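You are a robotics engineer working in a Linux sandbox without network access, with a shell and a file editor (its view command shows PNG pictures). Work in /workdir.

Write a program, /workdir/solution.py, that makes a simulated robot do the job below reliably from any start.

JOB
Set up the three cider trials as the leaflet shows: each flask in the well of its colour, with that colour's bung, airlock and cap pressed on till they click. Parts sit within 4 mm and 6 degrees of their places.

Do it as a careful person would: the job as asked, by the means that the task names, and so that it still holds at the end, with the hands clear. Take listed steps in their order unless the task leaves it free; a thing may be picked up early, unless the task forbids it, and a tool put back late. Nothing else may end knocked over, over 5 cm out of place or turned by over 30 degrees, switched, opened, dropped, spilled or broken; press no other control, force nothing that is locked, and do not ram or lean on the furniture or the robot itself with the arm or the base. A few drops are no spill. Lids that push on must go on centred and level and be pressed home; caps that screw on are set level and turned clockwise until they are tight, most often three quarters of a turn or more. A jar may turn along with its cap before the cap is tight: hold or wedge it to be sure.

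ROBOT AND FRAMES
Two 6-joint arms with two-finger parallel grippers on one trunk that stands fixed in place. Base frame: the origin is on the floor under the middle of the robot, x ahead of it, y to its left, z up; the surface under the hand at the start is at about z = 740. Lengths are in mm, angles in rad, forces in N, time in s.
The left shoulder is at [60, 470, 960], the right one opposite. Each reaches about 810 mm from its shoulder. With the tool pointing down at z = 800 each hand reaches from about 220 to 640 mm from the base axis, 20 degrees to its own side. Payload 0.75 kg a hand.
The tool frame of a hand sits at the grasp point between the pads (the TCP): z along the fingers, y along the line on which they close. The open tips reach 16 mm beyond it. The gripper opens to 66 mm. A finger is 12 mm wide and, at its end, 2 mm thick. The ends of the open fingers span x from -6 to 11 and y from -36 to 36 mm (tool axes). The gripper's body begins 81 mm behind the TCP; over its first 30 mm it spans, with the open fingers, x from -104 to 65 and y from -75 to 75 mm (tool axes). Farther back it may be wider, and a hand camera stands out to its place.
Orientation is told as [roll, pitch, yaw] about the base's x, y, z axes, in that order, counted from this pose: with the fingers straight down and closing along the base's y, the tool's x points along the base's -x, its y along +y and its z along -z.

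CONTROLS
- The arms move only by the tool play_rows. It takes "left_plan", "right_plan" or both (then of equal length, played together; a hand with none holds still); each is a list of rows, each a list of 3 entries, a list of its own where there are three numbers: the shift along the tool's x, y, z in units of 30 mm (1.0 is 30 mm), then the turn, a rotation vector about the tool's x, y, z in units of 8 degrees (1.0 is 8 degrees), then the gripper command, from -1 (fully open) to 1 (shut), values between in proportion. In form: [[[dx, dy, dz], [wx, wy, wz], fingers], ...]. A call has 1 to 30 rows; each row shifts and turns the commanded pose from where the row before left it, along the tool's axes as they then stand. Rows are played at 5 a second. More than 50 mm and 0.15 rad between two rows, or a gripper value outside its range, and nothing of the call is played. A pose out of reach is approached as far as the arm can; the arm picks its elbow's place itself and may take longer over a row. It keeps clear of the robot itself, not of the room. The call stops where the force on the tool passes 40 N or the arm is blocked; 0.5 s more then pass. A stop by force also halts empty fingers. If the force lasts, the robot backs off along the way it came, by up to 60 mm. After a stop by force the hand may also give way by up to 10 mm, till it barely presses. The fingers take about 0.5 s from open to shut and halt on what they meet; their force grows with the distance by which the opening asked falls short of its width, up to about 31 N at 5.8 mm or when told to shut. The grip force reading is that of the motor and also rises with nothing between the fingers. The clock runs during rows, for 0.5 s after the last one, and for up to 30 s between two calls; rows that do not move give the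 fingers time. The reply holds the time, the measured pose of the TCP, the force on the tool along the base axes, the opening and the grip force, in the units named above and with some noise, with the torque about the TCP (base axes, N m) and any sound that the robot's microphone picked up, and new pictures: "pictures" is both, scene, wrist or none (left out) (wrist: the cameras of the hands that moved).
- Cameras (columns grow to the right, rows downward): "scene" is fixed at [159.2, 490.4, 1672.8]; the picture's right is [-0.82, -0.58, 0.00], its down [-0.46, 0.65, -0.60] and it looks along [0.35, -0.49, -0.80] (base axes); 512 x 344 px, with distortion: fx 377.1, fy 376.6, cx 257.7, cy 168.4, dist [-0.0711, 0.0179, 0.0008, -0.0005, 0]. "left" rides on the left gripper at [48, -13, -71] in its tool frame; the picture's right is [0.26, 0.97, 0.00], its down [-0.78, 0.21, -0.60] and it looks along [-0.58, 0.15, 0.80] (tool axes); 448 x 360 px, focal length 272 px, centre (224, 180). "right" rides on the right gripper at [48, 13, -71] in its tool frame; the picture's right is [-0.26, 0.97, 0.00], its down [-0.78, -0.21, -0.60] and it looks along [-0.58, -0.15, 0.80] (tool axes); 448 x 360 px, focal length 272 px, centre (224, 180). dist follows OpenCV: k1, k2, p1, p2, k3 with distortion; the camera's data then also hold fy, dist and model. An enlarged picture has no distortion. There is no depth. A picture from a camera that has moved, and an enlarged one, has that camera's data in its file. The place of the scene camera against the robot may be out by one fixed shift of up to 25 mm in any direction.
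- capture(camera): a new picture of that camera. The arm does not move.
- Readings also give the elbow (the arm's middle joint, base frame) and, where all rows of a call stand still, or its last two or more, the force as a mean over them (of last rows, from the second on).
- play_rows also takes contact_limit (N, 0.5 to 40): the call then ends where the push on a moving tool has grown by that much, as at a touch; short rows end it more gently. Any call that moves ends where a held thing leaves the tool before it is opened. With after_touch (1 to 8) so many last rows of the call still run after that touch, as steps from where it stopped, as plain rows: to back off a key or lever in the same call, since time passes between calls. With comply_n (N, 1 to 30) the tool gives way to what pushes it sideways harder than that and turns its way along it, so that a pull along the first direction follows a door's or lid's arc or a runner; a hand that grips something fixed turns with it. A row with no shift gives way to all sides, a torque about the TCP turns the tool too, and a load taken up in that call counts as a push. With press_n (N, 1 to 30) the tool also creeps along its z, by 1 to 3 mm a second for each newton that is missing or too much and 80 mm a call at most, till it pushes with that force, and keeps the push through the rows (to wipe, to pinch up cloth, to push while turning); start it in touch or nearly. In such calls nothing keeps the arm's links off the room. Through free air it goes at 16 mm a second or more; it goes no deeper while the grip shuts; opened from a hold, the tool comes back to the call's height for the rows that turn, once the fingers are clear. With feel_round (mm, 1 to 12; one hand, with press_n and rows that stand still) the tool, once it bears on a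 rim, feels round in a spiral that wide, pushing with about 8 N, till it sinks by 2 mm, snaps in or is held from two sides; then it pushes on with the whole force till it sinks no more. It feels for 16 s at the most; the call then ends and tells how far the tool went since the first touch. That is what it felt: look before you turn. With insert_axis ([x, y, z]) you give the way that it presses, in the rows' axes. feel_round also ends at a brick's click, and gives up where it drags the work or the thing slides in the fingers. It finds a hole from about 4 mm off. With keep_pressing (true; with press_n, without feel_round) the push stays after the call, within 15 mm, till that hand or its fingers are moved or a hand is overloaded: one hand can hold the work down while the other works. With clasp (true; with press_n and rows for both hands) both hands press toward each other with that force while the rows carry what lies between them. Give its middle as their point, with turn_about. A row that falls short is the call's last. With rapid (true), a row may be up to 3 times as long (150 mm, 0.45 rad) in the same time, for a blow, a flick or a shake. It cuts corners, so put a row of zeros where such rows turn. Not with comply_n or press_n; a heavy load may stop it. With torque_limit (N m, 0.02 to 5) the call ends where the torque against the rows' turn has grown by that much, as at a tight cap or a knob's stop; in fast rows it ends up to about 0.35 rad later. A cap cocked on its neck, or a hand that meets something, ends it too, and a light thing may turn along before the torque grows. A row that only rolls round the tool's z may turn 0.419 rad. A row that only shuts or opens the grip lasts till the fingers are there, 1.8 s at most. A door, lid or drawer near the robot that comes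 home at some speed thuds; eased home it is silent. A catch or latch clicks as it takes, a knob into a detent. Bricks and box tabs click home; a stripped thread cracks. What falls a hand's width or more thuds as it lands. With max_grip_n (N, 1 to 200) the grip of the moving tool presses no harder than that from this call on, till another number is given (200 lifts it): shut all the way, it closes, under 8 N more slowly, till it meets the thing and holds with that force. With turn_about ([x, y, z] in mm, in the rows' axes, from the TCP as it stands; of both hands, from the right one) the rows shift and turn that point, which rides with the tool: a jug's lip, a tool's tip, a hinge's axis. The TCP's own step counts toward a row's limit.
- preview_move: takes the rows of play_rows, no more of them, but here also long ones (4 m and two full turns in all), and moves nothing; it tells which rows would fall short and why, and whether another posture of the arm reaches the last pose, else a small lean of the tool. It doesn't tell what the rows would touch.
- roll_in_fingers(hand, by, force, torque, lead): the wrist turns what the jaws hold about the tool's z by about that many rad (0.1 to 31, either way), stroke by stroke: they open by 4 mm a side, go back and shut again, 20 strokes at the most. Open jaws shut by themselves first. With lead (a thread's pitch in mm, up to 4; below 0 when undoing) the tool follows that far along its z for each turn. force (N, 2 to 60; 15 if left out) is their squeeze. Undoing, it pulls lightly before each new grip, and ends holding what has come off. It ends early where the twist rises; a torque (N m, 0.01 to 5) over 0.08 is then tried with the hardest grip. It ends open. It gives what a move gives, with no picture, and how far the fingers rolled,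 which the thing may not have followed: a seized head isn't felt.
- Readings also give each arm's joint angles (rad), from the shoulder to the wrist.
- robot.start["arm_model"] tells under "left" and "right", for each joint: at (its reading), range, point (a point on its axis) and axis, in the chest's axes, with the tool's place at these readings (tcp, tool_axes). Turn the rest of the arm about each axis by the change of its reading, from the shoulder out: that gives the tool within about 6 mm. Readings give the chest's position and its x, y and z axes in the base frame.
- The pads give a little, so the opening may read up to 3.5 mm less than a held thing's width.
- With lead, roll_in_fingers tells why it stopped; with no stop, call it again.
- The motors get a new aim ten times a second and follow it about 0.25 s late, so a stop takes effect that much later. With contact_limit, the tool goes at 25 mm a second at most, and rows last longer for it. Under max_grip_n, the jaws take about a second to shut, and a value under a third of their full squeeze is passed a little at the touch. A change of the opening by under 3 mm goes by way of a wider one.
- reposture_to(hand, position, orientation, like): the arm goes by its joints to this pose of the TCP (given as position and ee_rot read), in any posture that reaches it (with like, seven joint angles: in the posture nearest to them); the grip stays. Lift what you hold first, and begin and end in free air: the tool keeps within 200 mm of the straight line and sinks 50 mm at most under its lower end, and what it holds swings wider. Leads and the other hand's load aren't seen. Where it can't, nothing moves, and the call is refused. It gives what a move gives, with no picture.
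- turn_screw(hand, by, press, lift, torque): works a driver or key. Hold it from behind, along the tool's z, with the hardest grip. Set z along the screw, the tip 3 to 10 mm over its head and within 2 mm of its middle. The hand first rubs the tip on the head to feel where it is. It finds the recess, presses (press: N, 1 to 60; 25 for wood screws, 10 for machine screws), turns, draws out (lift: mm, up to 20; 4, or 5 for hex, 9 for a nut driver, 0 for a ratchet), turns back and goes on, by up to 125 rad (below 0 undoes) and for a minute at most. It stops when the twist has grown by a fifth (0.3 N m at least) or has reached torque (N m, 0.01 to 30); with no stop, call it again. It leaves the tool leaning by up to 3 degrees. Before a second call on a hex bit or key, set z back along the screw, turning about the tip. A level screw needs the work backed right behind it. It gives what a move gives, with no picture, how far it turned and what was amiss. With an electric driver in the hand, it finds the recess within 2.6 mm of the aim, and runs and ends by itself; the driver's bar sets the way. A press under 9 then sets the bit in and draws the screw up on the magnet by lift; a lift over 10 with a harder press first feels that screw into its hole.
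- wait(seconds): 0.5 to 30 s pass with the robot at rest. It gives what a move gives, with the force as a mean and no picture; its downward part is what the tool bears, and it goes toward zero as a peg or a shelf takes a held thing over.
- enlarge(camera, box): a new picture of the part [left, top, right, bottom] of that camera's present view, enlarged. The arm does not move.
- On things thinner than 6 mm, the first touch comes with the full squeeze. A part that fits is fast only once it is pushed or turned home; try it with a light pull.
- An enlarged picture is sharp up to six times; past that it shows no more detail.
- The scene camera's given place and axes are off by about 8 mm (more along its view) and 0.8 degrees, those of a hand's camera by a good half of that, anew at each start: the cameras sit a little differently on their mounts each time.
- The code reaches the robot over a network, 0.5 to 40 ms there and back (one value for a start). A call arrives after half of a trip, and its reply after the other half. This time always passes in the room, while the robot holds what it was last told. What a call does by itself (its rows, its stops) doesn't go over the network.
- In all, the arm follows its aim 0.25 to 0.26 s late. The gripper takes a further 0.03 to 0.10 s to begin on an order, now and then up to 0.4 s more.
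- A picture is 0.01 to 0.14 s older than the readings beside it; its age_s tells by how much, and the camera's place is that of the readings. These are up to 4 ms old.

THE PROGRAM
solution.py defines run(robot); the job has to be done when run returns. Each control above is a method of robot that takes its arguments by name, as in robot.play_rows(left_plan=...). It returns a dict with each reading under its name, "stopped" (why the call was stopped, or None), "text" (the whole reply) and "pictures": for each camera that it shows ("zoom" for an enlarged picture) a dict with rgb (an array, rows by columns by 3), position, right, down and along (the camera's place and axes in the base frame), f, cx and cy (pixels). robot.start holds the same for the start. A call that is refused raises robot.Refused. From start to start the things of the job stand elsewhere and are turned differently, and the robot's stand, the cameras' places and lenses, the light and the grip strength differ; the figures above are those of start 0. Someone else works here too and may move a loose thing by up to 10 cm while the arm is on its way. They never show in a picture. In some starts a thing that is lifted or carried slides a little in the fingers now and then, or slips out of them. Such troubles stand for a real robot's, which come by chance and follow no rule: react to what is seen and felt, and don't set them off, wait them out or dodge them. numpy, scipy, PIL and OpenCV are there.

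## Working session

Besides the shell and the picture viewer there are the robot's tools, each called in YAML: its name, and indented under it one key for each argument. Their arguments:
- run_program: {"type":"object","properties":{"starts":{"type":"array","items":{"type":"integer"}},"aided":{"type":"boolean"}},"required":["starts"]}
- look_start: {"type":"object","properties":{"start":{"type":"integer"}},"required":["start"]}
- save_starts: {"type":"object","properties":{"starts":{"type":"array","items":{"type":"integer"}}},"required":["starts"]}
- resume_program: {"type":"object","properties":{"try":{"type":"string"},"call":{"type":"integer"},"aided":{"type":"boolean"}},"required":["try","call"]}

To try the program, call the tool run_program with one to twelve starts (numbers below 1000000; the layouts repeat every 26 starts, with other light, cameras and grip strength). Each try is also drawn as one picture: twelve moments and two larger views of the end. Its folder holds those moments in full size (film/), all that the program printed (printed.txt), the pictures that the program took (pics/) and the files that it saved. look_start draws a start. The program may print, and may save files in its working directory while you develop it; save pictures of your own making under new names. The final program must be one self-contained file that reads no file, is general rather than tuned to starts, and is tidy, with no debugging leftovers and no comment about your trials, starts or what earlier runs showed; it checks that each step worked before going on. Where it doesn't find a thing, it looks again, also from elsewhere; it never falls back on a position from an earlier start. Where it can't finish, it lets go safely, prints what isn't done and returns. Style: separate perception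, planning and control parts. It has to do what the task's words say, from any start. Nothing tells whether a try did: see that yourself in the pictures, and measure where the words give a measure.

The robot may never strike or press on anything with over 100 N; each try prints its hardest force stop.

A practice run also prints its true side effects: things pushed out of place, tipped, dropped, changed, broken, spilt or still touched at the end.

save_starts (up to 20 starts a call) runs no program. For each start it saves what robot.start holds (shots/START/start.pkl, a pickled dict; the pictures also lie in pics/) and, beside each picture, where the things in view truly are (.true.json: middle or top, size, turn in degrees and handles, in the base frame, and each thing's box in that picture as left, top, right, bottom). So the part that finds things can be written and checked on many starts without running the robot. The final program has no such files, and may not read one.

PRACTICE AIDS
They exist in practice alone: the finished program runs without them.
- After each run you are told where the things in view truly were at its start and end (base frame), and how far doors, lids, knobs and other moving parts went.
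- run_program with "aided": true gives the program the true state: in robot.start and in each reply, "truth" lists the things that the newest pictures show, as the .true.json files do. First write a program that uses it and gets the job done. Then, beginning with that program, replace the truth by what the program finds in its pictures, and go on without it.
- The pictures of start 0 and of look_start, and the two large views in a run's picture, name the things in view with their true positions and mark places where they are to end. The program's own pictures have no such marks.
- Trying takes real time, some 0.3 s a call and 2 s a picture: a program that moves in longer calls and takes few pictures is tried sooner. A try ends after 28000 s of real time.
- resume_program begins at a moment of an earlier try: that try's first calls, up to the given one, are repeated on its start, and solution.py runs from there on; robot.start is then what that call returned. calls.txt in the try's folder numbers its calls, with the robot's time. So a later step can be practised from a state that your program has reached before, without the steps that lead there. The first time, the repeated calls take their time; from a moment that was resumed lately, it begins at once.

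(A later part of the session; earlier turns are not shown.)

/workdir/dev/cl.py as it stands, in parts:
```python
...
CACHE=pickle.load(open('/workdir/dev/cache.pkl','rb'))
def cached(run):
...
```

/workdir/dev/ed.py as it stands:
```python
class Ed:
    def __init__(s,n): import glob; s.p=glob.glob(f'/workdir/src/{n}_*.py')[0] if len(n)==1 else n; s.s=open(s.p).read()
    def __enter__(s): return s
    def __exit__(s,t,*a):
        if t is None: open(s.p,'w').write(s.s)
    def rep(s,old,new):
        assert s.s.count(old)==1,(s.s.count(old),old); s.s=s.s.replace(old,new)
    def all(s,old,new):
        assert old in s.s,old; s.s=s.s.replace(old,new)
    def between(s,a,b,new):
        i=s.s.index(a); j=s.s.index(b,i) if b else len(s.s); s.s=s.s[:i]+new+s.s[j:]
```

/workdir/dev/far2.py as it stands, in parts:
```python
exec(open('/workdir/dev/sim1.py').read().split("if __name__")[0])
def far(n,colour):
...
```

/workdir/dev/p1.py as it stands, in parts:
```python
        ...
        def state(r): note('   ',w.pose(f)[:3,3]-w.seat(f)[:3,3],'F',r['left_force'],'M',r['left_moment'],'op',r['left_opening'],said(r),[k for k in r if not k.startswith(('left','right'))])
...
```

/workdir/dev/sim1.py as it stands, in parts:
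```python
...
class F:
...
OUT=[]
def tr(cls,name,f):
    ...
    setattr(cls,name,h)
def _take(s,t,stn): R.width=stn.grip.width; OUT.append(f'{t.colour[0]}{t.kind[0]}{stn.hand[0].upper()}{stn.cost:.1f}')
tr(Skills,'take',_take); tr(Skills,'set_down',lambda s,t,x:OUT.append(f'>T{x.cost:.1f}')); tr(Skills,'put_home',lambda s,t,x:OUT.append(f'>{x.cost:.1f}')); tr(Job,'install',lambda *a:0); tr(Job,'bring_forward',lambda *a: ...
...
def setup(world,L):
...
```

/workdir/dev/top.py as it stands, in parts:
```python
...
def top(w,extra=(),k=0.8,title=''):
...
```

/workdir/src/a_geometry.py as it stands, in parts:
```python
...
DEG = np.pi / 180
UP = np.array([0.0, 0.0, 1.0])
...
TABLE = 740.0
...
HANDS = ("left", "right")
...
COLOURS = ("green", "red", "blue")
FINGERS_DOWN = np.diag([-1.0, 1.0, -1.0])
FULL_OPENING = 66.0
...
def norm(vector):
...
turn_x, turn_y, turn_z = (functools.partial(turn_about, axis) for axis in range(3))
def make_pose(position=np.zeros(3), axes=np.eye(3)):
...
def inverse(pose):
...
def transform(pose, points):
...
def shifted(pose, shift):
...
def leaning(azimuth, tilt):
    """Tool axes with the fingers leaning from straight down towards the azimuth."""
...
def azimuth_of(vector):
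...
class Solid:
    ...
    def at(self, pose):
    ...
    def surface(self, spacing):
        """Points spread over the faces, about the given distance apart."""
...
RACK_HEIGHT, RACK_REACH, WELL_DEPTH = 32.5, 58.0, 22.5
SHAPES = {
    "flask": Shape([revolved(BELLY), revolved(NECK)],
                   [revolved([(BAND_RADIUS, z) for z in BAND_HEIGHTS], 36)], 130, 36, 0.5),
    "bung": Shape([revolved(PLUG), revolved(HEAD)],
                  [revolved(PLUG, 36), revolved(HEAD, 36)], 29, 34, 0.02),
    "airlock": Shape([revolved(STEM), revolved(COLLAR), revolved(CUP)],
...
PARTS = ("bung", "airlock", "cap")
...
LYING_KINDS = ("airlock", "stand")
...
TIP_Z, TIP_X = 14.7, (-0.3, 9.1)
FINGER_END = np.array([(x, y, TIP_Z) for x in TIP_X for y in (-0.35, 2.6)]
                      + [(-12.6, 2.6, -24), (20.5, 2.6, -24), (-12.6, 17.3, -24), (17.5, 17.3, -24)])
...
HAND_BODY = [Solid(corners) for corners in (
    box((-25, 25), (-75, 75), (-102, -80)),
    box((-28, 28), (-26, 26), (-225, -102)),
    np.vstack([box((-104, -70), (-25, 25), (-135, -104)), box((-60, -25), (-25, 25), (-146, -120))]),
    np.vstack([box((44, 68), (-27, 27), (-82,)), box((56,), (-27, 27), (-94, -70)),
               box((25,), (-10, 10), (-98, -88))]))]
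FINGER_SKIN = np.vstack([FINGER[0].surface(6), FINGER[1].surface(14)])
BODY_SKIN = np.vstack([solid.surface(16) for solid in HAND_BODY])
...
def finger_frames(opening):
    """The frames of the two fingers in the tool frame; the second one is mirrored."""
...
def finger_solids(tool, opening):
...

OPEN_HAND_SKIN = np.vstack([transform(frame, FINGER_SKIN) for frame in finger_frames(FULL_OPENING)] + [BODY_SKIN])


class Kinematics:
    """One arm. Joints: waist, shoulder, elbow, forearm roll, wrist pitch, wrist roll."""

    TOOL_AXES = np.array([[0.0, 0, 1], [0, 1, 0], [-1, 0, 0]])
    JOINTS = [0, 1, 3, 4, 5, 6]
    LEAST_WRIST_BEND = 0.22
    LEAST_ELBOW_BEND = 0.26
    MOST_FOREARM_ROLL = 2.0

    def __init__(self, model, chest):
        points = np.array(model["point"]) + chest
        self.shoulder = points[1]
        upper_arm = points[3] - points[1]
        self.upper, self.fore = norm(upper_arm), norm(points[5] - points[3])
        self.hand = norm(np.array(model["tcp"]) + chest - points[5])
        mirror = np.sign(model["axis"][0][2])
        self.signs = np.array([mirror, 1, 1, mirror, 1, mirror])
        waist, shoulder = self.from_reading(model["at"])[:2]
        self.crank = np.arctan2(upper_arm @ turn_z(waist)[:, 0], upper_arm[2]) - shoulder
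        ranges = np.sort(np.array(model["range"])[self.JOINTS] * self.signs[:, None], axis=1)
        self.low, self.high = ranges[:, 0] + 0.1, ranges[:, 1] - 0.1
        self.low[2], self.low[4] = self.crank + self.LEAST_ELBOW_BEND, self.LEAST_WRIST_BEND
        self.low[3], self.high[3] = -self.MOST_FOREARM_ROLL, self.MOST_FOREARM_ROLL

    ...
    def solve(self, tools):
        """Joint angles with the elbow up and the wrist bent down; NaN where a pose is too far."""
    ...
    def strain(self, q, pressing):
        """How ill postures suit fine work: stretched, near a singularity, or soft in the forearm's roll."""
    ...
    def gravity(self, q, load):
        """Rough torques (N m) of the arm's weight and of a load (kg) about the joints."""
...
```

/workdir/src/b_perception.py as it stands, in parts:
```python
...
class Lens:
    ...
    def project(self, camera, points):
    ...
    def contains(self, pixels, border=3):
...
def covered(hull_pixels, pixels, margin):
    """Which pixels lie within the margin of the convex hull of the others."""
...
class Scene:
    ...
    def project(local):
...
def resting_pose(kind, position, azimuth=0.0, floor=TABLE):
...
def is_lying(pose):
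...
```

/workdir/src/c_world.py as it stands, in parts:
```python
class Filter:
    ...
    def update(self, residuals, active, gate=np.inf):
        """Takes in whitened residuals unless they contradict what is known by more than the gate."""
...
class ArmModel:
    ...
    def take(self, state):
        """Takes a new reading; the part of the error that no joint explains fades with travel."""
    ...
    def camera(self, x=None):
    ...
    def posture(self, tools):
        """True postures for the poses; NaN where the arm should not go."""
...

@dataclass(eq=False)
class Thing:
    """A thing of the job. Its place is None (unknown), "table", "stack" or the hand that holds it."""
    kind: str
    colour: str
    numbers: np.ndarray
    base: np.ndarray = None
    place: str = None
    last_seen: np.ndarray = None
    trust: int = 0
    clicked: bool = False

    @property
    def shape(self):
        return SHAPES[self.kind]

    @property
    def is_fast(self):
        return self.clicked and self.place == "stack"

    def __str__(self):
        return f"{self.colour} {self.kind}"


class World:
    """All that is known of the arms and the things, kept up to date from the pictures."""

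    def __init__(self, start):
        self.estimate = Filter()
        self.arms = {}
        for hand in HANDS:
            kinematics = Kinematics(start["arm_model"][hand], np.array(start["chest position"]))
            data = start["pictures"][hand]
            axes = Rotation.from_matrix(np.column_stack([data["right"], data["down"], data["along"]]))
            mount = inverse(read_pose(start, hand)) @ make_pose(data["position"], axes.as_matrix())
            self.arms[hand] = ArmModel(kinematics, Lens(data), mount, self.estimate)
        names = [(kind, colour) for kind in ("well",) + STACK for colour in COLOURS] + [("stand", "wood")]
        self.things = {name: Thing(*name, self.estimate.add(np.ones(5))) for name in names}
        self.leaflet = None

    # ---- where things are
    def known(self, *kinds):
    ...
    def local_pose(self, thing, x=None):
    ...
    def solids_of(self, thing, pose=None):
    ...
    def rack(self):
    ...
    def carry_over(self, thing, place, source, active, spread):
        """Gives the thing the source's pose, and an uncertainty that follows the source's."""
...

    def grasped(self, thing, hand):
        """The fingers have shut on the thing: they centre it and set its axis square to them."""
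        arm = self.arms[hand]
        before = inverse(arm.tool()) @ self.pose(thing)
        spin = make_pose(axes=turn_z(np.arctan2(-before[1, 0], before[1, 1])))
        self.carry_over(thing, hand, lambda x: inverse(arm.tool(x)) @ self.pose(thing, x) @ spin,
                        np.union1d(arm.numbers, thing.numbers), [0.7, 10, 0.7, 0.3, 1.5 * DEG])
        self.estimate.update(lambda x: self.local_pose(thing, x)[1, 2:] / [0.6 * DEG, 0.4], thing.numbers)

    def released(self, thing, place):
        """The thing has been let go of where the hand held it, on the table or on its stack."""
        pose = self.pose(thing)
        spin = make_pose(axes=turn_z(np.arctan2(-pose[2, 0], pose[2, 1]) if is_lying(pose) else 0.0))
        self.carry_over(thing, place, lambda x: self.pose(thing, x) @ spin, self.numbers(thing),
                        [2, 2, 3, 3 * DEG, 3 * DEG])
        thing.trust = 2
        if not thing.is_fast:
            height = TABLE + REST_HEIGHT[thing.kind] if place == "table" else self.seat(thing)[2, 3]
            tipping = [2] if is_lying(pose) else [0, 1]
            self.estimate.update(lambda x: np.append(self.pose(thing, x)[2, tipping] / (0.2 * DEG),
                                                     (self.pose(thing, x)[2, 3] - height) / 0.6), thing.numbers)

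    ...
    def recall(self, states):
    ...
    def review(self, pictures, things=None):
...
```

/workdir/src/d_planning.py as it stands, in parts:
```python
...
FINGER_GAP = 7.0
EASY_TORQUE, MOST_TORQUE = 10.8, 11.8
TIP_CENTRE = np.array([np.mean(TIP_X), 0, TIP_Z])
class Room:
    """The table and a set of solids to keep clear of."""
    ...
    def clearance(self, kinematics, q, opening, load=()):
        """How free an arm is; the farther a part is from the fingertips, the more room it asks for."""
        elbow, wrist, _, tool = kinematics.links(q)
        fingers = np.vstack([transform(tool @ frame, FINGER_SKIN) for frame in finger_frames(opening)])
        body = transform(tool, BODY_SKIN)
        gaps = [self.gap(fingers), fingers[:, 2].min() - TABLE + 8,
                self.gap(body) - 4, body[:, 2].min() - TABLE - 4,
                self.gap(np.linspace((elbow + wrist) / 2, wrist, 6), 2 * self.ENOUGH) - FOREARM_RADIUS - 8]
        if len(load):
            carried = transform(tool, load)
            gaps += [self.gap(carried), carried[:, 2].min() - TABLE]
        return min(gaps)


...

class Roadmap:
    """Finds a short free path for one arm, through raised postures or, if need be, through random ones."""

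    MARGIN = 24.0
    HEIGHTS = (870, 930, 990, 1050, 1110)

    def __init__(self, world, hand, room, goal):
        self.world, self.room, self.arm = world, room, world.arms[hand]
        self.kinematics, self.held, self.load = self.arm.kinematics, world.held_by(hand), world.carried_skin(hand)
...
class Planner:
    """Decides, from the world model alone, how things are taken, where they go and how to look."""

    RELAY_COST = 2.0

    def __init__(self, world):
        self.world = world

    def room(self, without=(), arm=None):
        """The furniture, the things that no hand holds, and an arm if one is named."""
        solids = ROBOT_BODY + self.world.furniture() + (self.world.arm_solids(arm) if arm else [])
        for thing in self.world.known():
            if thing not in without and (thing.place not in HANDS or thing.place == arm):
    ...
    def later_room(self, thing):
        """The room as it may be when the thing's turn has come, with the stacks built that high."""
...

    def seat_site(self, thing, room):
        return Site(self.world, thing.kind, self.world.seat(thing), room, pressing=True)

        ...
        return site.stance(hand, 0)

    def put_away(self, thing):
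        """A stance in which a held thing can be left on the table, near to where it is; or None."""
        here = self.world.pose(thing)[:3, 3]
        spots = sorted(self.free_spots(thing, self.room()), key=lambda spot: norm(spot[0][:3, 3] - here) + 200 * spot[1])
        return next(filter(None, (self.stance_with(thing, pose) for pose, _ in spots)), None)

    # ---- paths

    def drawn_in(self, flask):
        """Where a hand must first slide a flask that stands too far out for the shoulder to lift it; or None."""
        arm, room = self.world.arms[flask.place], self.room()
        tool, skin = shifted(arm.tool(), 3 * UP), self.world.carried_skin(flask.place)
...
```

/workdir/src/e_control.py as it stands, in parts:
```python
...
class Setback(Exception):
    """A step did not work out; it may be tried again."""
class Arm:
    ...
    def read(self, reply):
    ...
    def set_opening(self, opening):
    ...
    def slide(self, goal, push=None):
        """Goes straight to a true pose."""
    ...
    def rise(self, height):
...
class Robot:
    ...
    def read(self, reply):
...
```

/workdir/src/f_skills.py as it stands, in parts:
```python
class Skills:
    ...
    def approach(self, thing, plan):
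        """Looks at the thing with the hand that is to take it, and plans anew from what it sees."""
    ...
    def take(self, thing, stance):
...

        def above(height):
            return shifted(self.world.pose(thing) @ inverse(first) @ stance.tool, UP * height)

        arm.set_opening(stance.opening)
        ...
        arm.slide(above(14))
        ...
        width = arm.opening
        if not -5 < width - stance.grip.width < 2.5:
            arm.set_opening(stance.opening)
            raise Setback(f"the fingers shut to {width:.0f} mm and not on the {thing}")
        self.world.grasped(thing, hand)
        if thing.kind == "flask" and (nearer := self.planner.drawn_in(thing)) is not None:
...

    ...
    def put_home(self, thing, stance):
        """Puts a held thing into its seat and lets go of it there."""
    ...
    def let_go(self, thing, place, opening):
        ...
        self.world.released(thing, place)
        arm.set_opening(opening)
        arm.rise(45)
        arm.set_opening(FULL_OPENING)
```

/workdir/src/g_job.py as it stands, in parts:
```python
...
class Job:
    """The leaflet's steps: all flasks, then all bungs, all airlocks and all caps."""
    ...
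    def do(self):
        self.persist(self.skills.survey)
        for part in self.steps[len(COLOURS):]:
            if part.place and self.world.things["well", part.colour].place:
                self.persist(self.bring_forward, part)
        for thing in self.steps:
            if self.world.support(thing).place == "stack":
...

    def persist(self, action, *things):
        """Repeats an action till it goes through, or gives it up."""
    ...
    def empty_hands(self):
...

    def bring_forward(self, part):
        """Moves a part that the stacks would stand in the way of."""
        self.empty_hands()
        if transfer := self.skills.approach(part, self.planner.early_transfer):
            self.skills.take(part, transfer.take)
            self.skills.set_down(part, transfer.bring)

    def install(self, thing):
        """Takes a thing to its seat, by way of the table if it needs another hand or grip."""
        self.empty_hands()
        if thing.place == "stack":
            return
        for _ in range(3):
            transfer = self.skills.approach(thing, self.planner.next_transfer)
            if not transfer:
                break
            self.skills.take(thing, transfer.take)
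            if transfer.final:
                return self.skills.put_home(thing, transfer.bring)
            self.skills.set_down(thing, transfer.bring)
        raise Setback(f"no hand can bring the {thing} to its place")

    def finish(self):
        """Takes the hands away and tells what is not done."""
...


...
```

View /workdir/dev/m.png

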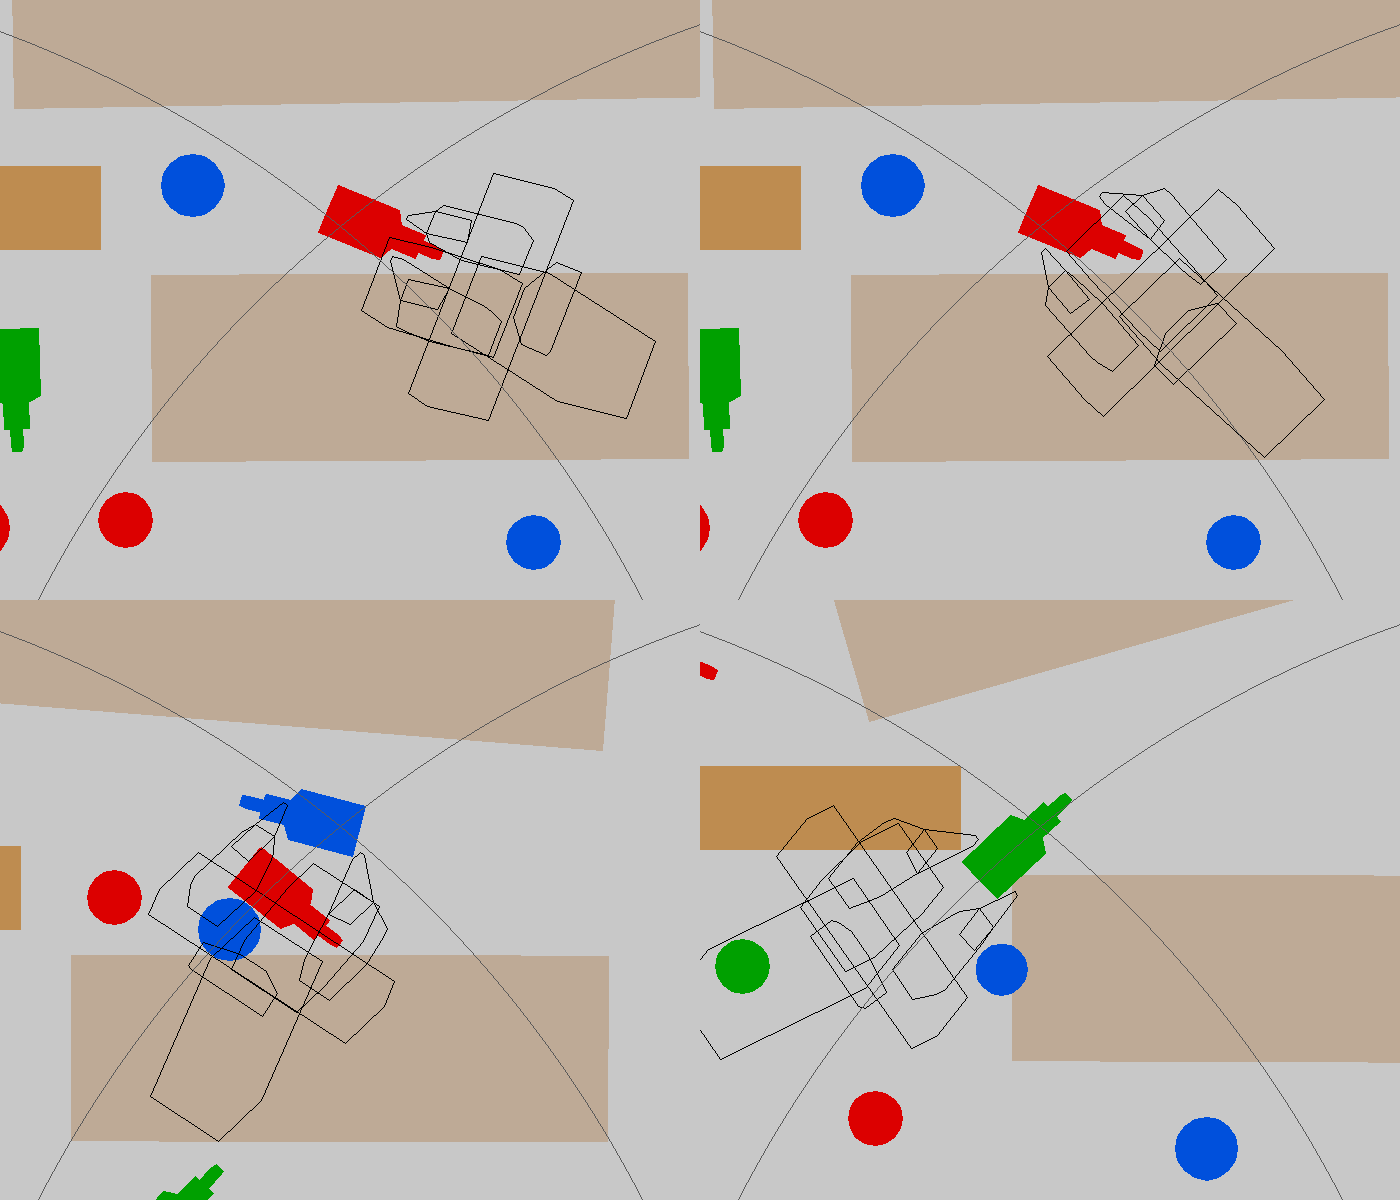

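```bash
cd /workdir; cat dev/cl.py; cat > dev/rk.py <<'E'
exec(open('/workdir/dev/cl.py').read())
print(list(CACHE))
ims=[]
for run in ('007_start0','007_start12','007_start9'):
    w,pics,truth=cached(run); w.review(pics); c=w.rack()[0].centre; sc=[]
    for i,p in enumerate(pics):
        w.recall(p.states); cam=w.arms[p.hand].camera(); px=p.project(cam,w.rack()[0].corners)
        sc.append((p.contains(px).mean()-norm(cam[:3,3]-c)/2000,i))
    for _,i in sorted(sc)[-2:]:
        p=pics[i]; w.recall(p.states); cam=w.arms[p.hand].camera(); im=cv2.resize(p.rgb[...,::-1],None,fx=2,fy=2,interpolation=cv2.INTER_CUBIC)
        C=w.rack()[0].corners; top=C[C[:,2]>760]; px=p.project(cam,top)*2
        cv2.polylines(im,[cv2.convexHull(px.astype(np.int32))],True,(255,0,255)); ims.append(im)
cv2.imwrite('/workdir/dev/m.png',np.vstack([np.hstack(ims[i:i+2]) for i in (0,2)]))
E
OMP_NUM_THREADS=1 python dev/rk.py
```

```text
exec(open('/workdir/dev/surv.py').read().split("if __name__")[0])
CACHE=pickle.load(open('/workdir/dev/cache.pkl','rb'))
def cached(run):
    c=CACHE[run]; w=World(c['start']); Robot(Fake(c['start']),w); n=len(c['x']); w.estimate.x[:n]=c['x']; w.estimate.cov[:n,:n]=c['cov']; w.leaflet=None if c['leaflet'] is None else Solid(c['leaflet'])
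    for h,g in c['gains'].items(): w.arms[h].gains=g
    for col,b in c['wells'].items(): t=w.things['well',col]; t.base,t.place=b,'stack'
    return w,[Picture(h,d,{k:ArmState(q,o,w.arms[k].kinematics.gravity(q,0)) for k,(q,o) in s.items()}) for h,d,s in c['pics']],c['truth']
['007_start0', '007_start12', '007_start13', '007_start16', '007_start17', '007_start2', '007_start20', '007_start23', '007_start3', '007_start5', '007_start8', '007_start9', '013_start1', '013_start14', '013_start4', '013_start7']
```

View /workdir/dev/m.png

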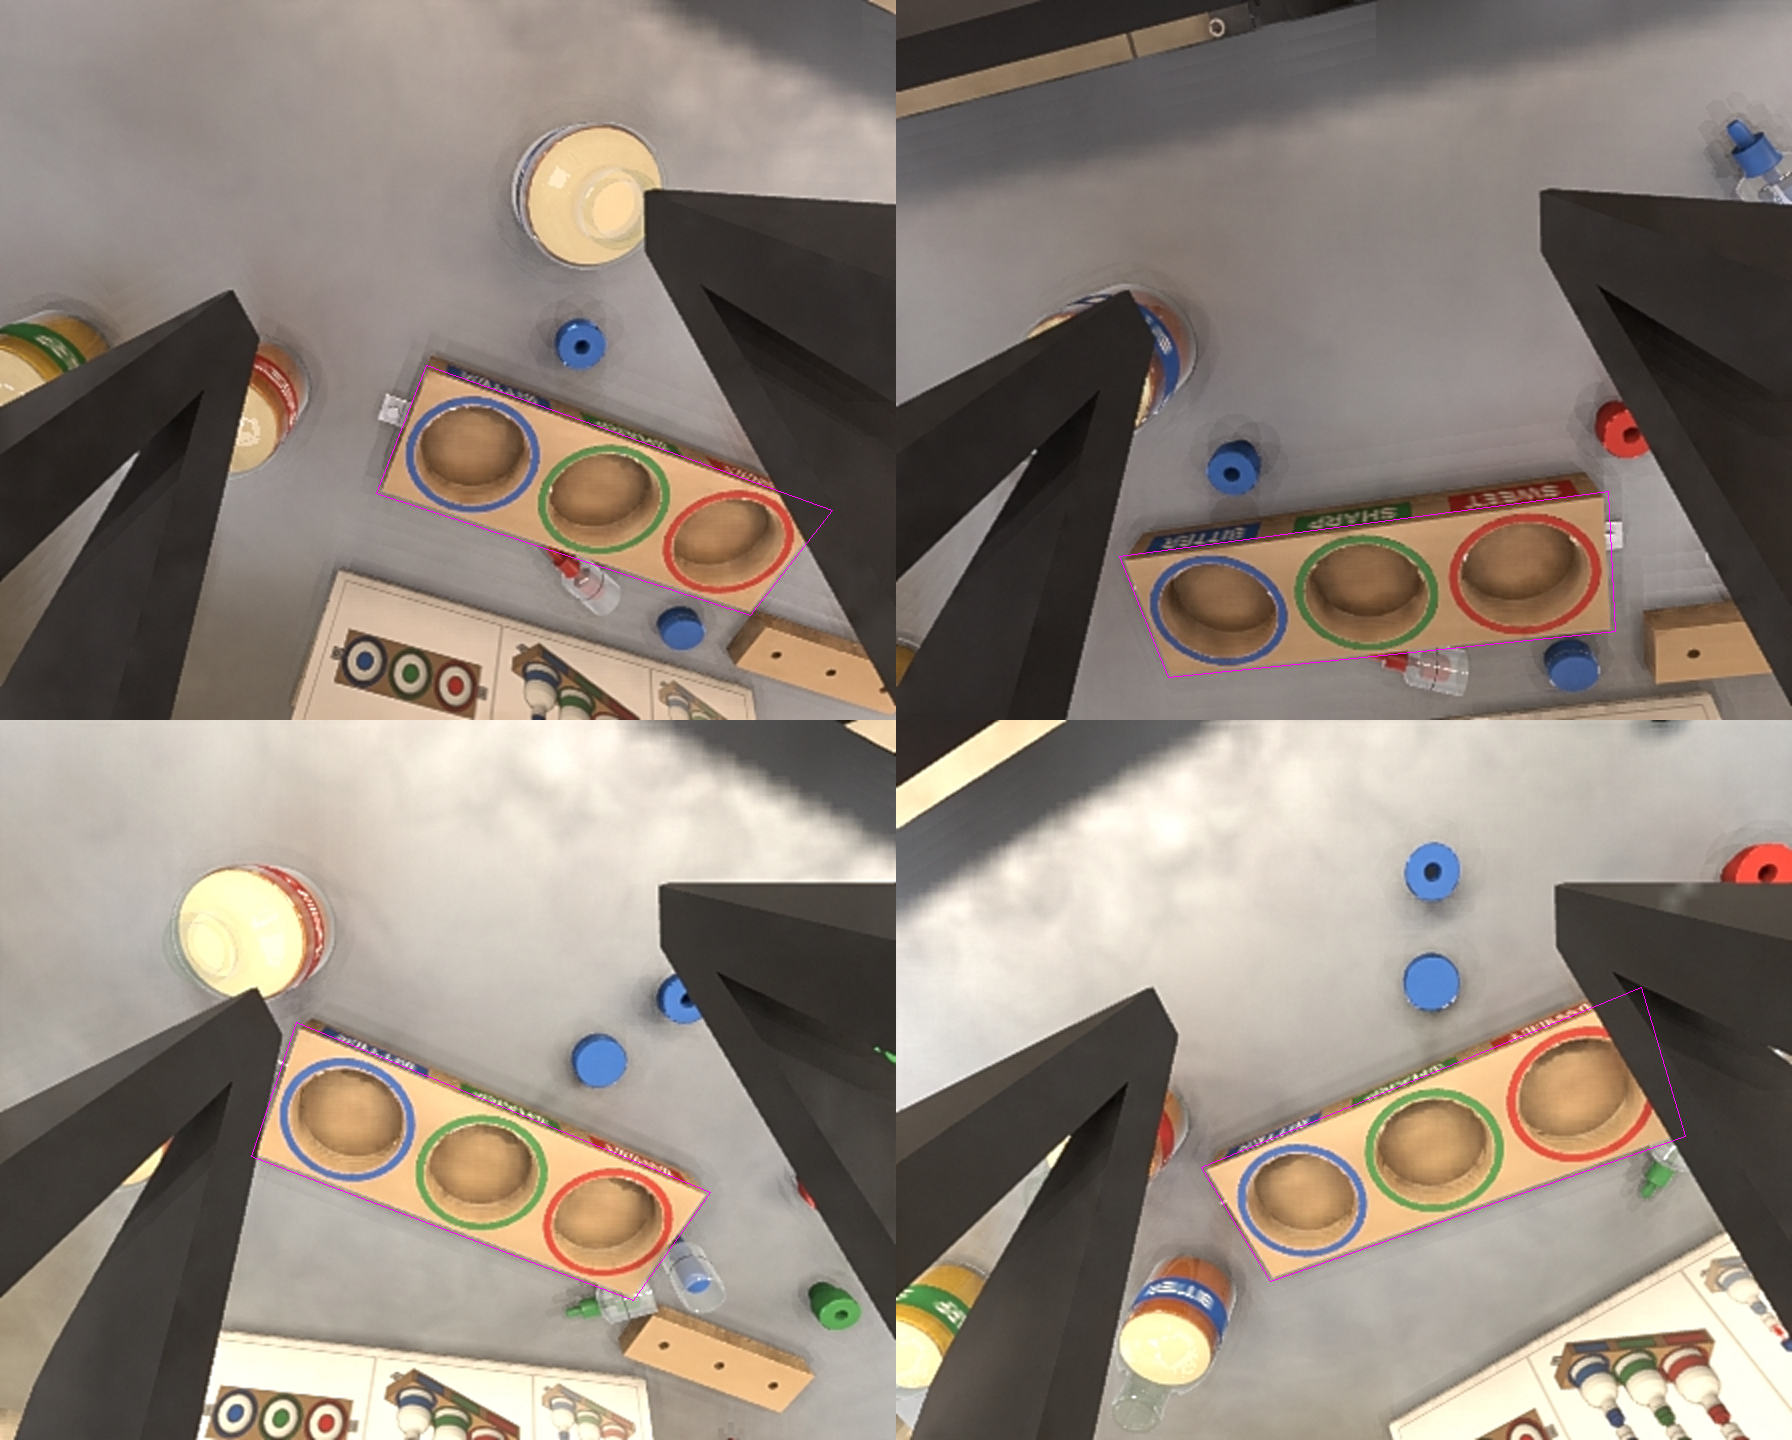

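```bash
cd /workdir; rm -rf dev/src_bak2; cp -r src dev/src_bak2; cat > /tmp/e1.py <<'E'
exec(open('/workdir/dev/ed.py').read())
with Ed('a') as e:
    e.rep('''        self.low, self.high = ranges[:, 0] + 0.1, ranges[:, 1] - 0.1
''','''        self.low, self.high = ranges[:, 0] + self.END_MARGINS, ranges[:, 1] - self.END_MARGINS
''')
    e.rep('''    LEAST_WRIST_BEND = 0.22
''','''    END_MARGINS = np.array([0.1, 0.02, 0.1, 0.1, 0.1, 0.1])
    LEAST_WRIST_BEND = 0.22
''')
    e.rep('''OPEN_HAND_SKIN = np.vstack([transform(frame, FINGER_SKIN) for frame in finger_frames(FULL_OPENING)] + [BODY_SKIN])
''','''def finger_skin(opening):
    skin = FINGER_SKIN + [0, opening / 2, 0]
    return np.vstack([skin, skin * [1, -1, 1]])


def backed_out(tool, distance):
    """The tool raised along its pads, so that open fingers slide past what lies between them."""
    way = UP - tool[..., 2, 1:2] * tool[..., :3, 1]
    return shifted(tool, distance * way / (np.linalg.norm(way, axis=-1, keepdims=True) + 1e-9))


OPEN_HAND_SKIN = np.vstack([finger_skin(FULL_OPENING), BODY_SKIN])
''')
with Ed('d') as e:
    e.rep('''        fingers = np.vstack([transform(tool @ frame, FINGER_SKIN) for frame in finger_frames(opening)])
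        body = transform(tool, BODY_SKIN)
''','''        fingers, body = transform(tool, finger_skin(opening)), transform(tool, BODY_SKIN)
''')
    e.between('@dataclass(eq=False)\nclass Grip','class Roadmap','''@dataclass(eq=False)
class Grip:
    """The tool's pose in a round thing's frame, up to a spin about the thing's axis.

    The fingers come down at least as far apart as the opening, and shut to between the two widths.
    """
    pose: np.ndarray
    widths: tuple
    opening: float
    cost: float = 0.0
    for_pressing: bool = True
    square: bool = True


def grips_on(width, floor, overshoot, tilts, flips=(0,)):
    """Grips square to the axis, whose fingertips end at the floor's height and reach a little past it."""
    grips = []
    for tilt, flip in itertools.product(np.array(tilts) * DEG, flips):
        axes = leaning(0, tilt) @ turn_z(flip * np.pi)
        tip = np.array([overshoot, 0, np.ptp(TIP_X) / 2]) * np.sin(tilt) + UP * floor
        grips.append(Grip(make_pose(tip - axes @ TIP_CENTRE, axes), (width, width), width + 2 * FINGER_GAP))
    return grips


def makeshift_grips(kind, height, width, depth, tilts, roll=0, cost=0.0):
    """Grips that only serve to move a part: skewed against it, or with one finger close by it.

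    The fingertips reach by the depth past the point of the axis at that height.
    """
    skin, grips = np.vstack([solid.surface(3) for solid in SHAPES[kind].body]), []
    for tilt, skew, flip in itertools.product(tilts, range(-24, 25, 12), (0, 180)):
        axes = leaning(0, tilt * DEG) @ turn_z((roll + skew + flip) * DEG)
        pose = make_pose(UP * height - axes @ (TIP_CENTRE - depth * UP), axes)
        local = transform(inverse(pose), skin)
        between = local[covered(FINGER_END[:, ::2], local[:, ::2], 0.0), 1]
        spare = np.ptp(between) - width
        for gaps in ((6, 6), (1.5, 7), (7, 1.5)) if spare < 14 else ():
            low, high = between.min() - gaps[0], between.max() + gaps[1]
            price = cost + 0.1 * max(spare, 0) + (skew / 24) ** 2 + 1.5 * (gaps[0] != gaps[1])
            if high - low < FULL_OPENING:
                grips.append(Grip(shifted(pose, axes[:, 1] * (low + high) / 2), (width, width + max(spare, 0)),
                                  high - low, price, for_pressing=False, square=False))
    return grips


GRIPS = {
    "flask": grips_on(36, 104, 12, range(0, 61, 5)),
    "bung": grips_on(34, 19, 7, range(0, 56, 5)),
    "cap": grips_on(39, 3.5, 7, range(0, 56, 5)),
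    "airlock": grips_on(32, 44, 9, range(10, 91, 5), flips=(0, 1)),
}
MAKESHIFT_GRIPS = {
    "flask": [],
    "bung": makeshift_grips("bung", 24, 34, 5, range(0, 66, 5), cost=0.5),
    "cap": makeshift_grips("cap", 10, 39, 5, range(0, 66, 5), cost=0.5),
    "airlock": (sum((makeshift_grips("airlock", z, 32, 5, range(20, 161, 10), cost=0.5) for z in (43, 55, 68)), [])
                + makeshift_grips("airlock", 22, 15.6, 4, range(60, 151, 10), cost=1.0)
                + makeshift_grips("airlock", 54, 43, -9, range(70, 111, 10), roll=90, cost=1.5)),
}


@dataclass
class Stance:
    """A hand holding a thing at one place, and how wide it can open there."""
    hand: str
    grip: Grip
    pose: np.ndarray
    tool: np.ndarray
    q: np.ndarray
    opening: float
    cost: float


class Site:
    """A place of a thing, with the best stance there for each hand and grip."""

    GOOD_CLEARANCE = 10.0

    def __init__(self, world, kind, pose, room, grips=None, pressing=False, spins=None, least_clearance=2.0):
        self.world, self.room, self.least_clearance = world, room, least_clearance
        self.grips = GRIPS[kind] if grips is None else grips
        if spins is None:
            spins = np.arange(-150, -29, 7.5) if is_lying(pose) else np.arange(0, 360, 7.5)
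        self.poses = pose @ make_pose(axes=turn_z(np.array(spins) * DEG))
        self.tools = self.poses @ np.reshape([grip.pose for grip in self.grips], (-1, 1, 4, 4))
        self.rise = 45.0 + (WELL_DEPTH if kind == "flask" else 0)
        common = np.array([grip.cost if grip.for_pressing or not pressing else np.inf for grip in self.grips])[:, None]
        common = common + 3.2 * self.tools[..., 2, 1] ** 2 + 0.5 * (1 - self.tools[..., 2, 2] ** 2) * (1 + pressing)
        self.postures, self.costs, self.stances = {}, {}, {}
        for hand, arm in world.arms.items():
            q, above = arm.posture(self.tools), arm.posture(backed_out(self.tools, self.rise))
            cost = common + arm.kinematics.strain(q, pressing) + 0.5 * np.abs(q - above).max(axis=-1)
            if kind == "flask":
                torque = arm.kinematics.gravity(q, SHAPES[kind].mass)[..., 1]
                cost += np.where(pressing & (torque > MOST_TORQUE), np.inf, (torque - EASY_TORQUE).clip(0) ** 2)
            self.postures[hand], self.costs[hand] = q, np.nan_to_num(cost, nan=np.inf, posinf=np.inf)

    def bounds(self, hand):
        return self.costs[hand].min(axis=1)

    def stance(self, hand, index):
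        if (hand, index) not in self.stances:
            best = None
            for spin in np.argsort(self.costs[hand][index]):
                if self.costs[hand][index, spin] >= (best.cost if best else np.inf):
                    break
                best = cheapest(best, self.tried(hand, index, spin))
            self.stances[hand, index] = best
        return self.stances[hand, index]

    def tried(self, hand, index, spin):
        arm, grip, tool = self.world.arms[hand], self.grips[index], self.tools[index, spin]
        q = self.postures[hand][index, spin]

        def clearance(opening):
            if transform(tool, finger_skin(opening))[:, 2].min() < TABLE + 1:
                return -np.inf
            least = self.room.clearance(arm.kinematics, q, opening)
            for distance in (20, self.rise) if least > self.least_clearance else ():
                above = arm.kinematics.solve(backed_out(tool, distance))
                least = min(least, self.room.clearance(arm.kinematics, above, opening))
            return least

        least = clearance(grip.opening)
        if least < self.least_clearance:
            return None
        openings = (opening for opening in (FULL_OPENING, min(grip.opening + 8, FULL_OPENING))
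                    if clearance(opening) > min(least, self.GOOD_CLEARANCE) - 0.5)
        cost = self.costs[hand][index, spin] + 2 * (max(self.GOOD_CLEARANCE - least, 0) / 8) ** 2
        return Stance(hand, grip, self.poses[spin], tool, q, next(openings, grip.opening), cost)


@dataclass
class Transfer:
    """The stances in which one hand takes a thing and, unless it is to go onto the table, puts it home."""
    take: Stance
    bring: Stance = None

    @property
    def cost(self):
        return self.take.cost + (self.bring.cost if self.bring else 0.0)


def cheapest(*options):
    return min(filter(None, options), key=lambda option: option.cost, default=None)


def transfer_bounds(*sites):
    return sorted((bound, hand, index) for hand in HANDS
                  for index, bound in enumerate(sum(site.bounds(hand) for site in sites)))


def best_transfer(*sites, limit=np.inf):
    """The best hand and grip for one site, or for two one after the other; None if they cost over the limit."""
    best = None
    for bound, hand, index in transfer_bounds(*sites):
        if bound >= limit:
            break
        stances = list(itertools.takewhile(bool, (site.stance(hand, index) for site in sites)))
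        if len(stances) == len(sites) and Transfer(*stances).cost < limit:
            best = Transfer(*stances)
            limit = best.cost
    return best


''')
    e.between('    def seat_site','    # ---- paths','''    def site_of(self, thing, room, **options):
        return Site(self.world, thing.kind, self.world.pose(thing), room, **options)

    def seat_site(self, thing, room):
        return Site(self.world, thing.kind, self.world.seat(thing), room, pressing=True)

    def direct_transfer(self, thing, room):
        """The best way straight to the seat, and whether it is so good that none by the table can be better."""
        seat = self.seat_site(thing, room)
        direct, ideal = best_transfer(self.site_of(thing, room), seat), best_transfer(seat)
        return direct, not ideal or bool(direct) and direct.cost < ideal.cost + self.DETOUR_COST

    def pick_up(self, thing):
        """The easiest way to take a thing, whatever the grip; or None."""
        room = self.room(without=[thing])
        plain = best_transfer(self.site_of(thing, room))
        if plain and plain.cost < 1.5:
            return plain
        site = self.site_of(thing, room, grips=MAKESHIFT_GRIPS[thing.kind], least_clearance=-3.0)
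        return best_transfer(site, limit=plain.cost if plain else np.inf) or plain

    def next_transfer(self, thing):
        """The thing's way to its seat, or the first part of a better one by a spot on the table."""
        direct, good = self.direct_transfer(thing, self.room(without=[thing]))
        if good:
            return direct
        first = self.pick_up(thing)
        if first and direct:
            limit = direct.cost - first.cost - 2
            return first if self.best_spot(thing, first.take.hand, first.take.grip, limit) else direct
        return first

    def next_to_move(self, parts):
        """The easiest to take of those parts that would be awkward later, and of those that crowd them."""
        parts = [part for part in parts if part.place == "table" and self.world.things["well", part.colour].place]

        @functools.cache
        def cost(part):
            transfer = self.pick_up(part)
            return transfer.cost if transfer else np.inf

        awkward = [part for part in parts if not self.direct_transfer(part, self.later_room(part))[1]]
        cramped = [transform(self.world.pose(part), part.shape.skin) for part in awkward if cost(part) > 3]
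        crowding = [part for part in parts if any(Room(self.world.solids_of(part)).gap(skin) < 25 for skin in cramped)]
        return min(awkward + crowding, key=cost, default=None)

    def free_spots(self, thing, room):
        """Resting poses on the table in front of the rack and beside it, and how crowded each one is."""
        middle = self.world.pose(self.world.things["well", thing.colour])[:3, 3]
        azimuths = np.arange(0, 2 * np.pi, 30 * DEG) if thing.kind in LYING_KINDS else [0.0]
        step = 50 if thing.kind in LYING_KINDS else 30
        for x, y in itertools.product(np.arange(270, middle[0] + 100, step), np.arange(-480, 481, step)):
            for azimuth in azimuths:
                pose = resting_pose(thing.kind, (x, y), azimuth)
                gap = room.gap(transform(pose, thing.shape.skin))
                if gap > 14:
                    yield pose, max(45 - gap, 0) / 20

    def best_spot(self, thing, hand, grip, limit=np.inf):
        """The stance in which to leave a thing on the table for the best way on to its seat; or None."""
        now, later = self.room(without=[thing]), self.later_room(thing)
        seat, options, best = self.seat_site(thing, later), [], None
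        for pose, crowding in self.free_spots(thing, Room(now.solids + later.solids)):
            spot = Site(self.world, thing.kind, pose, now, [grip], spins=range(0, 360, 10))
            if np.isfinite(spot.bounds(hand)[0]):
                again = Site(self.world, thing.kind, pose, later, spins=[-90] if is_lying(pose) else range(0, 360, 15))
                onward = min(transfer_bounds(again, seat)[0][0], self.DEAD_END)
                options.append((crowding + spot.bounds(hand)[0] + onward, crowding, spot, again))
        for bound, crowding, spot, again in sorted(options, key=lambda option: option[0])[:80]:
            if bound < limit - (0.3 if best else 0) and (stance := spot.stance(hand, 0)):
                onward = best_transfer(again, seat, limit=self.DEAD_END)
                cost = crowding + stance.cost + (onward.cost if onward else self.DEAD_END)
                if cost < limit:
                    best, limit = stance, cost
        return best

    def put_away(self, thing):
        """The best stance in which to leave a held thing on the table, as it lies in the fingers; or None."""
        width = self.world.arms[thing.place].state.opening + 2
        grip = Grip(inverse(self.world.local_pose(thing)), (width, width), min(width + 2 * FINGER_GAP, FULL_OPENING))
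        return self.best_spot(thing, thing.place, grip)

''')
    e.rep('''    RELAY_COST = 2.0
''','''    DETOUR_COST, DEAD_END = 3.0, 10.0
''')
with Ed('c') as e:
    e.between('    def grasped','    def released','''    def grasped(self, thing, hand, square):
        """The fingers have shut on the thing. A square grip centres it; any other may also have turned it."""
        arm = self.arms[hand]
        before = inverse(arm.tool()) @ self.pose(thing)
        spin = make_pose(axes=turn_z(np.arctan2(-before[1, 0], before[1, 1])))
        spread = [0.7, 10, 0.7, 0.3, 1.5 * DEG] if square else [3, 6, 3, 8 * DEG, 8 * DEG]
        self.carry_over(thing, hand, lambda x: inverse(arm.tool(x)) @ self.pose(thing, x) @ spin,
                        np.union1d(arm.numbers, thing.numbers), spread)
        if square:
            self.estimate.update(lambda x: self.local_pose(thing, x)[1, 2:] / [0.6 * DEG, 0.4], thing.numbers)

''')
with Ed('f') as e:
    e.rep('''            return shifted(self.world.pose(thing) @ inverse(first) @ stance.tool, UP * height)
''','''            return backed_out(self.world.pose(thing) @ inverse(first) @ stance.tool, height)
''')
    e.rep('''        if not -5 < width - stance.grip.width < 2.5:''','''        if not stance.grip.widths[0] - 5 < width < stance.grip.widths[1] + 2.5:''')
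    e.rep('''self.world.grasped(thing, hand)''','''self.world.grasped(thing, hand, stance.grip.square)''')
    e.rep('''        arm.set_opening(opening)
        arm.rise(45)
''','''        arm.set_opening(opening)
        arm.slide(backed_out(arm.model.tool(), 45))
''')
with Ed('g') as e:
    e.rep('''        for part in self.steps[len(COLOURS):]:
            if part.place and self.world.things["well", part.colour].place:
                self.persist(self.bring_forward, part)
''','''        parts = self.world.known(*PARTS)
        while part := self.planner.next_to_move(parts):
            parts.remove(part)
            self.persist(self.bring_forward, part)
''')
    e.between('    def bring_forward','    def finish','''    def bring_forward(self, part):
        """Moves a part to a spot where it will be easy to take once the stacks stand."""
        if part.place not in HANDS:
            self.empty_hands()
            if transfer := self.skills.approach(part, self.planner.pick_up):
                self.skills.take(part, transfer.take)
        self.empty_hands()

    def install(self, thing):
        """Takes a thing to its seat, by way of the table if it needs another hand or grip."""
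        for _ in range(4):
            self.empty_hands()
            if thing.place == "stack":
                return
            transfer = self.skills.approach(thing, self.planner.next_transfer)
            if not transfer:
                break
            self.skills.take(thing, transfer.take)
            if transfer.bring:
                return self.skills.put_home(thing, transfer.bring)
        raise Setback(f"no hand can bring the {thing} to its place")

''')
with Ed('/workdir/dev/sim1.py') as e:
    e.rep("R.width=stn.grip.width; OUT.append(f'{t.colour[0]}{t.kind[0]}{stn.hand[0].upper()}{stn.cost:.1f}')","R.width=stn.grip.widths[0]; OUT.append(f'{t.colour[0]}{t.kind[0]}{stn.hand[0].upper()}{stn.cost:.1f}'+('' if stn.grip.square else f'[w{R.width:.0f}]'))")
E
python /tmp/e1.py; cat > /tmp/t.py <<'E'
import time; t0=time.time()
exec(open('/workdir/dev/sim1.py').read().split("if __name__")[0])
print(time.time()-t0,{k:len(v) for k,v in MAKESHIFT_GRIPS.items()})
from collections import Counter
print(Counter((g.widths[0]) for g in MAKESHIFT_GRIPS['airlock']))
for g in MAKESHIFT_GRIPS['airlock'][-40::4]: print(g.widths,g.opening,g.cost,g.pose[:3,3],g.pose[:3,1])
for n in sorted(CACHE):
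    R=F(); job=Job(R); w=job.world; setup(w,CACHE[n]); pl=job.planner
    for th in w.known(*PARTS):
        t0=time.time(); tr=pl.pick_up(th)
        if not tr or tr.cost>2.5:
            s=tr and tr.take
            print(n,th,f'{time.time()-t0:.1f}s',s and (s.hand,round(s.cost,1),np.array(s.grip.widths),round(s.opening),round(s.grip.cost,1),'clear',round(pl.room(without=[th]).clearance(w.arms[s.hand].kinematics,s.q,s.opening),1),s.q))
E
OMP_NUM_THREADS=1 python /tmp/t.py
```

```text
4.986466646194458 {'flask': 0, 'bung': 420, 'cap': 420, 'airlock': 1698}
Counter({32: 1350, 15.6: 234, 43: 114})
(43, np.float64(44.714285714285715)) 53.214285714285715 3.1714285714285717 [-23.7   -4.4   50.89] [0. 0. 1.]
(43, np.float64(45.054255849683)) 57.054255849683 1.9554255849683002 [-23.7   -4.42  53.64] [ 0.   -0.21  0.98]
(43, np.float64(45.05425584968299)) 53.55425584968299 3.4554255849682987 [-23.7    4.76  52.78] [-0.    0.21 -0.98]
(43, np.float64(47.367448755353024)) 55.867448755353024 4.436744875535302 [-23.7   -3.31  50.63] [ 0.   -0.41  0.91]
(43, np.float64(47.62352137406832)) 59.62352137406832 2.962352137406832 [-23.78  -3.69  52.38] [-0.16  0.41  0.9 ]
(43, np.float64(47.62352137406833)) 56.12352137406833 4.462352137406834 [-22.72   3.23  46.38] [ 0.16 -0.41 -0.9 ]
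(43, np.float64(47.62352137406832)) 56.12352137406832 4.462352137406832 [-22.72  -3.23  46.38] [-0.16 -0.41  0.9 ]
(43, np.float64(48.31727957989048)) 60.31727957989048 3.031727957989048 [-21.28  -6.11  43.17] [-0.31  0.41  0.86]
(43, np.float64(50.29780839536729)) 58.79780839536729 4.729780839536729 [-18.89   0.41  36.6 ] [ 0.31 -0.41 -0.86]
(43, np.float64(50.37316123101567)) 58.87316123101567 4.737316123101567 [-18.9   -0.43  36.63] [-0.31 -0.41  0.86]
0 red airlock 0.5s None
5 red airlock 0.7s ('left', np.float64(3.1), array([15.6 , 23.87]), 36, np.float64(1.8), 'clear', np.float64(8.3), array([-0.67,  1.16,  0.74,  0.16,  0.64, -1.31]))
9 blue airlock 0.3s ('left', np.float64(4.2), array([43.  , 47.62]), 66, np.float64(3.0), 'clear', np.float64(5.5), array([-0.72,  1.19,  0.72,  0.36,  0.47, -0.24]))
9 blue cap 3.1s ('left', np.float64(5.9), array([39.  , 39.51]), 52, np.float64(1.6), 'clear', np.float64(-0.9), array([-0.68,  1.17,  0.64,  0.05,  1.07,  2.54]))
12 green airlock 2.4s None
20 red airlock 1.2s ('left', np.float64(4.5), array([32.  , 33.66]), 46, np.float64(0.9), 'clear', np.float64(0.1), array([-0.59,  1.19,  0.71,  0.05,  0.53,  0.33]))
20 blue airlock 0.9s ('left', np.float64(2.5), array([32.  , 34.34]), 46, np.float64(1.0), 'clear', np.float64(5.7), array([-0.56,  1.17,  0.66, -0.1 ,  0.89,  2.42]))
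```

```bash
cd /workdir; cat > dev/far4.py <<'E'
exec(open('/workdir/dev/top.py').read().split("if __name__=='__main__':\n    ims")[0])
from scipy.optimize import differential_evolution
SK=np.vstack([s.surface(3) for s in SHAPES['airlock'].body]); ims=[]
def opt(n,colour,hand,t_rng,width,depth,roll):
    job=Job(F()); w=job.world; setup(w,CACHE[n]); th=w.things['airlock',colour]; P=w.pose(th); arm=w.arms[hand]; k=arm.kinematics
    room=job.planner.room(without=w.known(*PARTS))
    def build(v):
        t,az,sl,ro,off,xo=v; c=transform(P,UP*t)
        axes=turn_z(azimuth_of(c-k.shoulder)+az*DEG)@turn_y(-(90-sl)*DEG)@FINGERS_DOWN@turn_z(ro*DEG); T=make_pose(c-axes@(TIP_CENTRE-depth*UP+[xo,0,0]),axes)
        loc=transform(inverse(T)@P,SK); b=loc[covered(FINGER_END[:,::2],loc[:,::2],0.),1]
        if not len(b): return None
        lo,hi=b.min()-4-off,b.max()+4-off; return shifted(T,axes[:,1]*(lo+hi)/2),hi-lo,np.ptp(b)-width,np.degrees(np.arcsin(abs(axes[:,1]@P[:3,2])))
    def f(v,show=False):
        r=build(v)
        if r is None: return 200
        T,op,spare,skew=r; q=k.solve(T)
        if np.isnan(q).any(): return 100
        skew=abs(skew-roll); viol=(q-k.high).clip(0).sum()+(k.low-q).clip(0).sum(); low=transform(T,finger_skin(op))[:,2].min()-TABLE
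        cl=room.clearance(k,q,op)
        if show: print(n,colour,hand,'w',width,v.round(1),'op',round(op),'spare',round(spare),'skew',round(skew),'low',round(low,1),'viol',round(viol,3),'clear',round(cl,1),q); ims.append(top(w,finger_solids(T,op)+[s.at(T) for s in HAND_BODY],k=1.6)[200:700,750:1350])
        return -min(cl,8)+300*viol+3*max(1-low,0)+max(op-66,0)+max(spare-14,0)+max(skew-35,0)+0.03*skew
    r=differential_evolution(f,[t_rng,(-60,60),(25,80),(-180,180),(-3,3),(-3,3)],maxiter=60,popsize=14,seed=0,polish=False); f(r.x,True)
for n,c,hs in ((0,'red',['right']),(12,'green',['left','right'])):
    for h in hs:
        opt(n,c,h,(38,72),32,3,0); opt(n,c,h,(17,26),15.6,3,0); opt(n,c,h,(53,55),43,-9,90)
ims+=[ims[0]*0]*(-len(ims)%3); cv2.imwrite('/workdir/dev/m.png',np.vstack([np.hstack(ims[i:i+3]) for i in range(0,len(ims),3)]))
E
OMP_NUM_THREADS=1 python dev/far4.py
```

```text
0 red right w 32 [38.  13.1 45.7 27.2 -3.   3. ] op 50 spare 10 skew 35 low 5.4 viol 0.0 clear 1.6 [ 0.61  1.2   0.71  0.41  0.51 -0.09]
0 red right w 15.6 [  17.8   28.2   49.9 -143.3    1.9   -2.8] op 28 spare 4 skew 29 low 7.5 viol 0.0 clear 0.5 [0.54 1.2  0.69 0.58 0.73 2.85]
0 red right w 43 [  53.   -22.5   44.  -173.2   -2.6   -2.6] op 54 spare 3 skew 34 low 17.4 viol 0.0 clear 3.0 [ 0.76  1.2   0.72 -0.66  0.58 -2.1 ]
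12 green left w 32 [71.8  4.6 43.4 56.1 -2.7 -0.9] op 39 spare -1 skew 26 low 1.4 viol 0.0 clear 8.2 [-0.7   1.04  1.06  0.33  0.23  0.59]
12 green left w 15.6 [ 26.   -5.3  35.5 -11.4  -2.4   3. ] op 40 spare 17 skew 9 low 8.5 viol 0.012 clear -2.4 [-0.65  1.21  0.79 -0.5   0.22  0.37]
12 green left w 43 [ 54.6  18.1  56.3 -61.   -2.9   2.5] op 42 spare -9 skew 30 low 9.2 viol 0.0 clear 9.4 [-0.73  1.2   0.61  0.28  0.79 -1.58]
12 green right w 32 [  38.6    3.3   36.7 -124.6    2.6   -2.9] op 43 spare 3 skew 35 low 1.2 viol 0.011 clear -17.0 [ 0.7   1.21  0.78  0.24  0.22 -2.45]
12 green right w 15.6 [24.6 -8.  35.6 83.2  1.8  2.6] op 23 spare 0 skew 0 low 1.0 viol 0.01 clear -16.7 [ 0.71  1.21  0.81 -0.67  0.22  2.21]
12 green right w 43 [53.9  2.  43.7 -0.1 -2.8  3. ] op 53 spare 2 skew 0 low 21.0 viol 0.0 clear 4.8 [ 0.72  1.2   0.7   0.07  0.44 -0.09]
```

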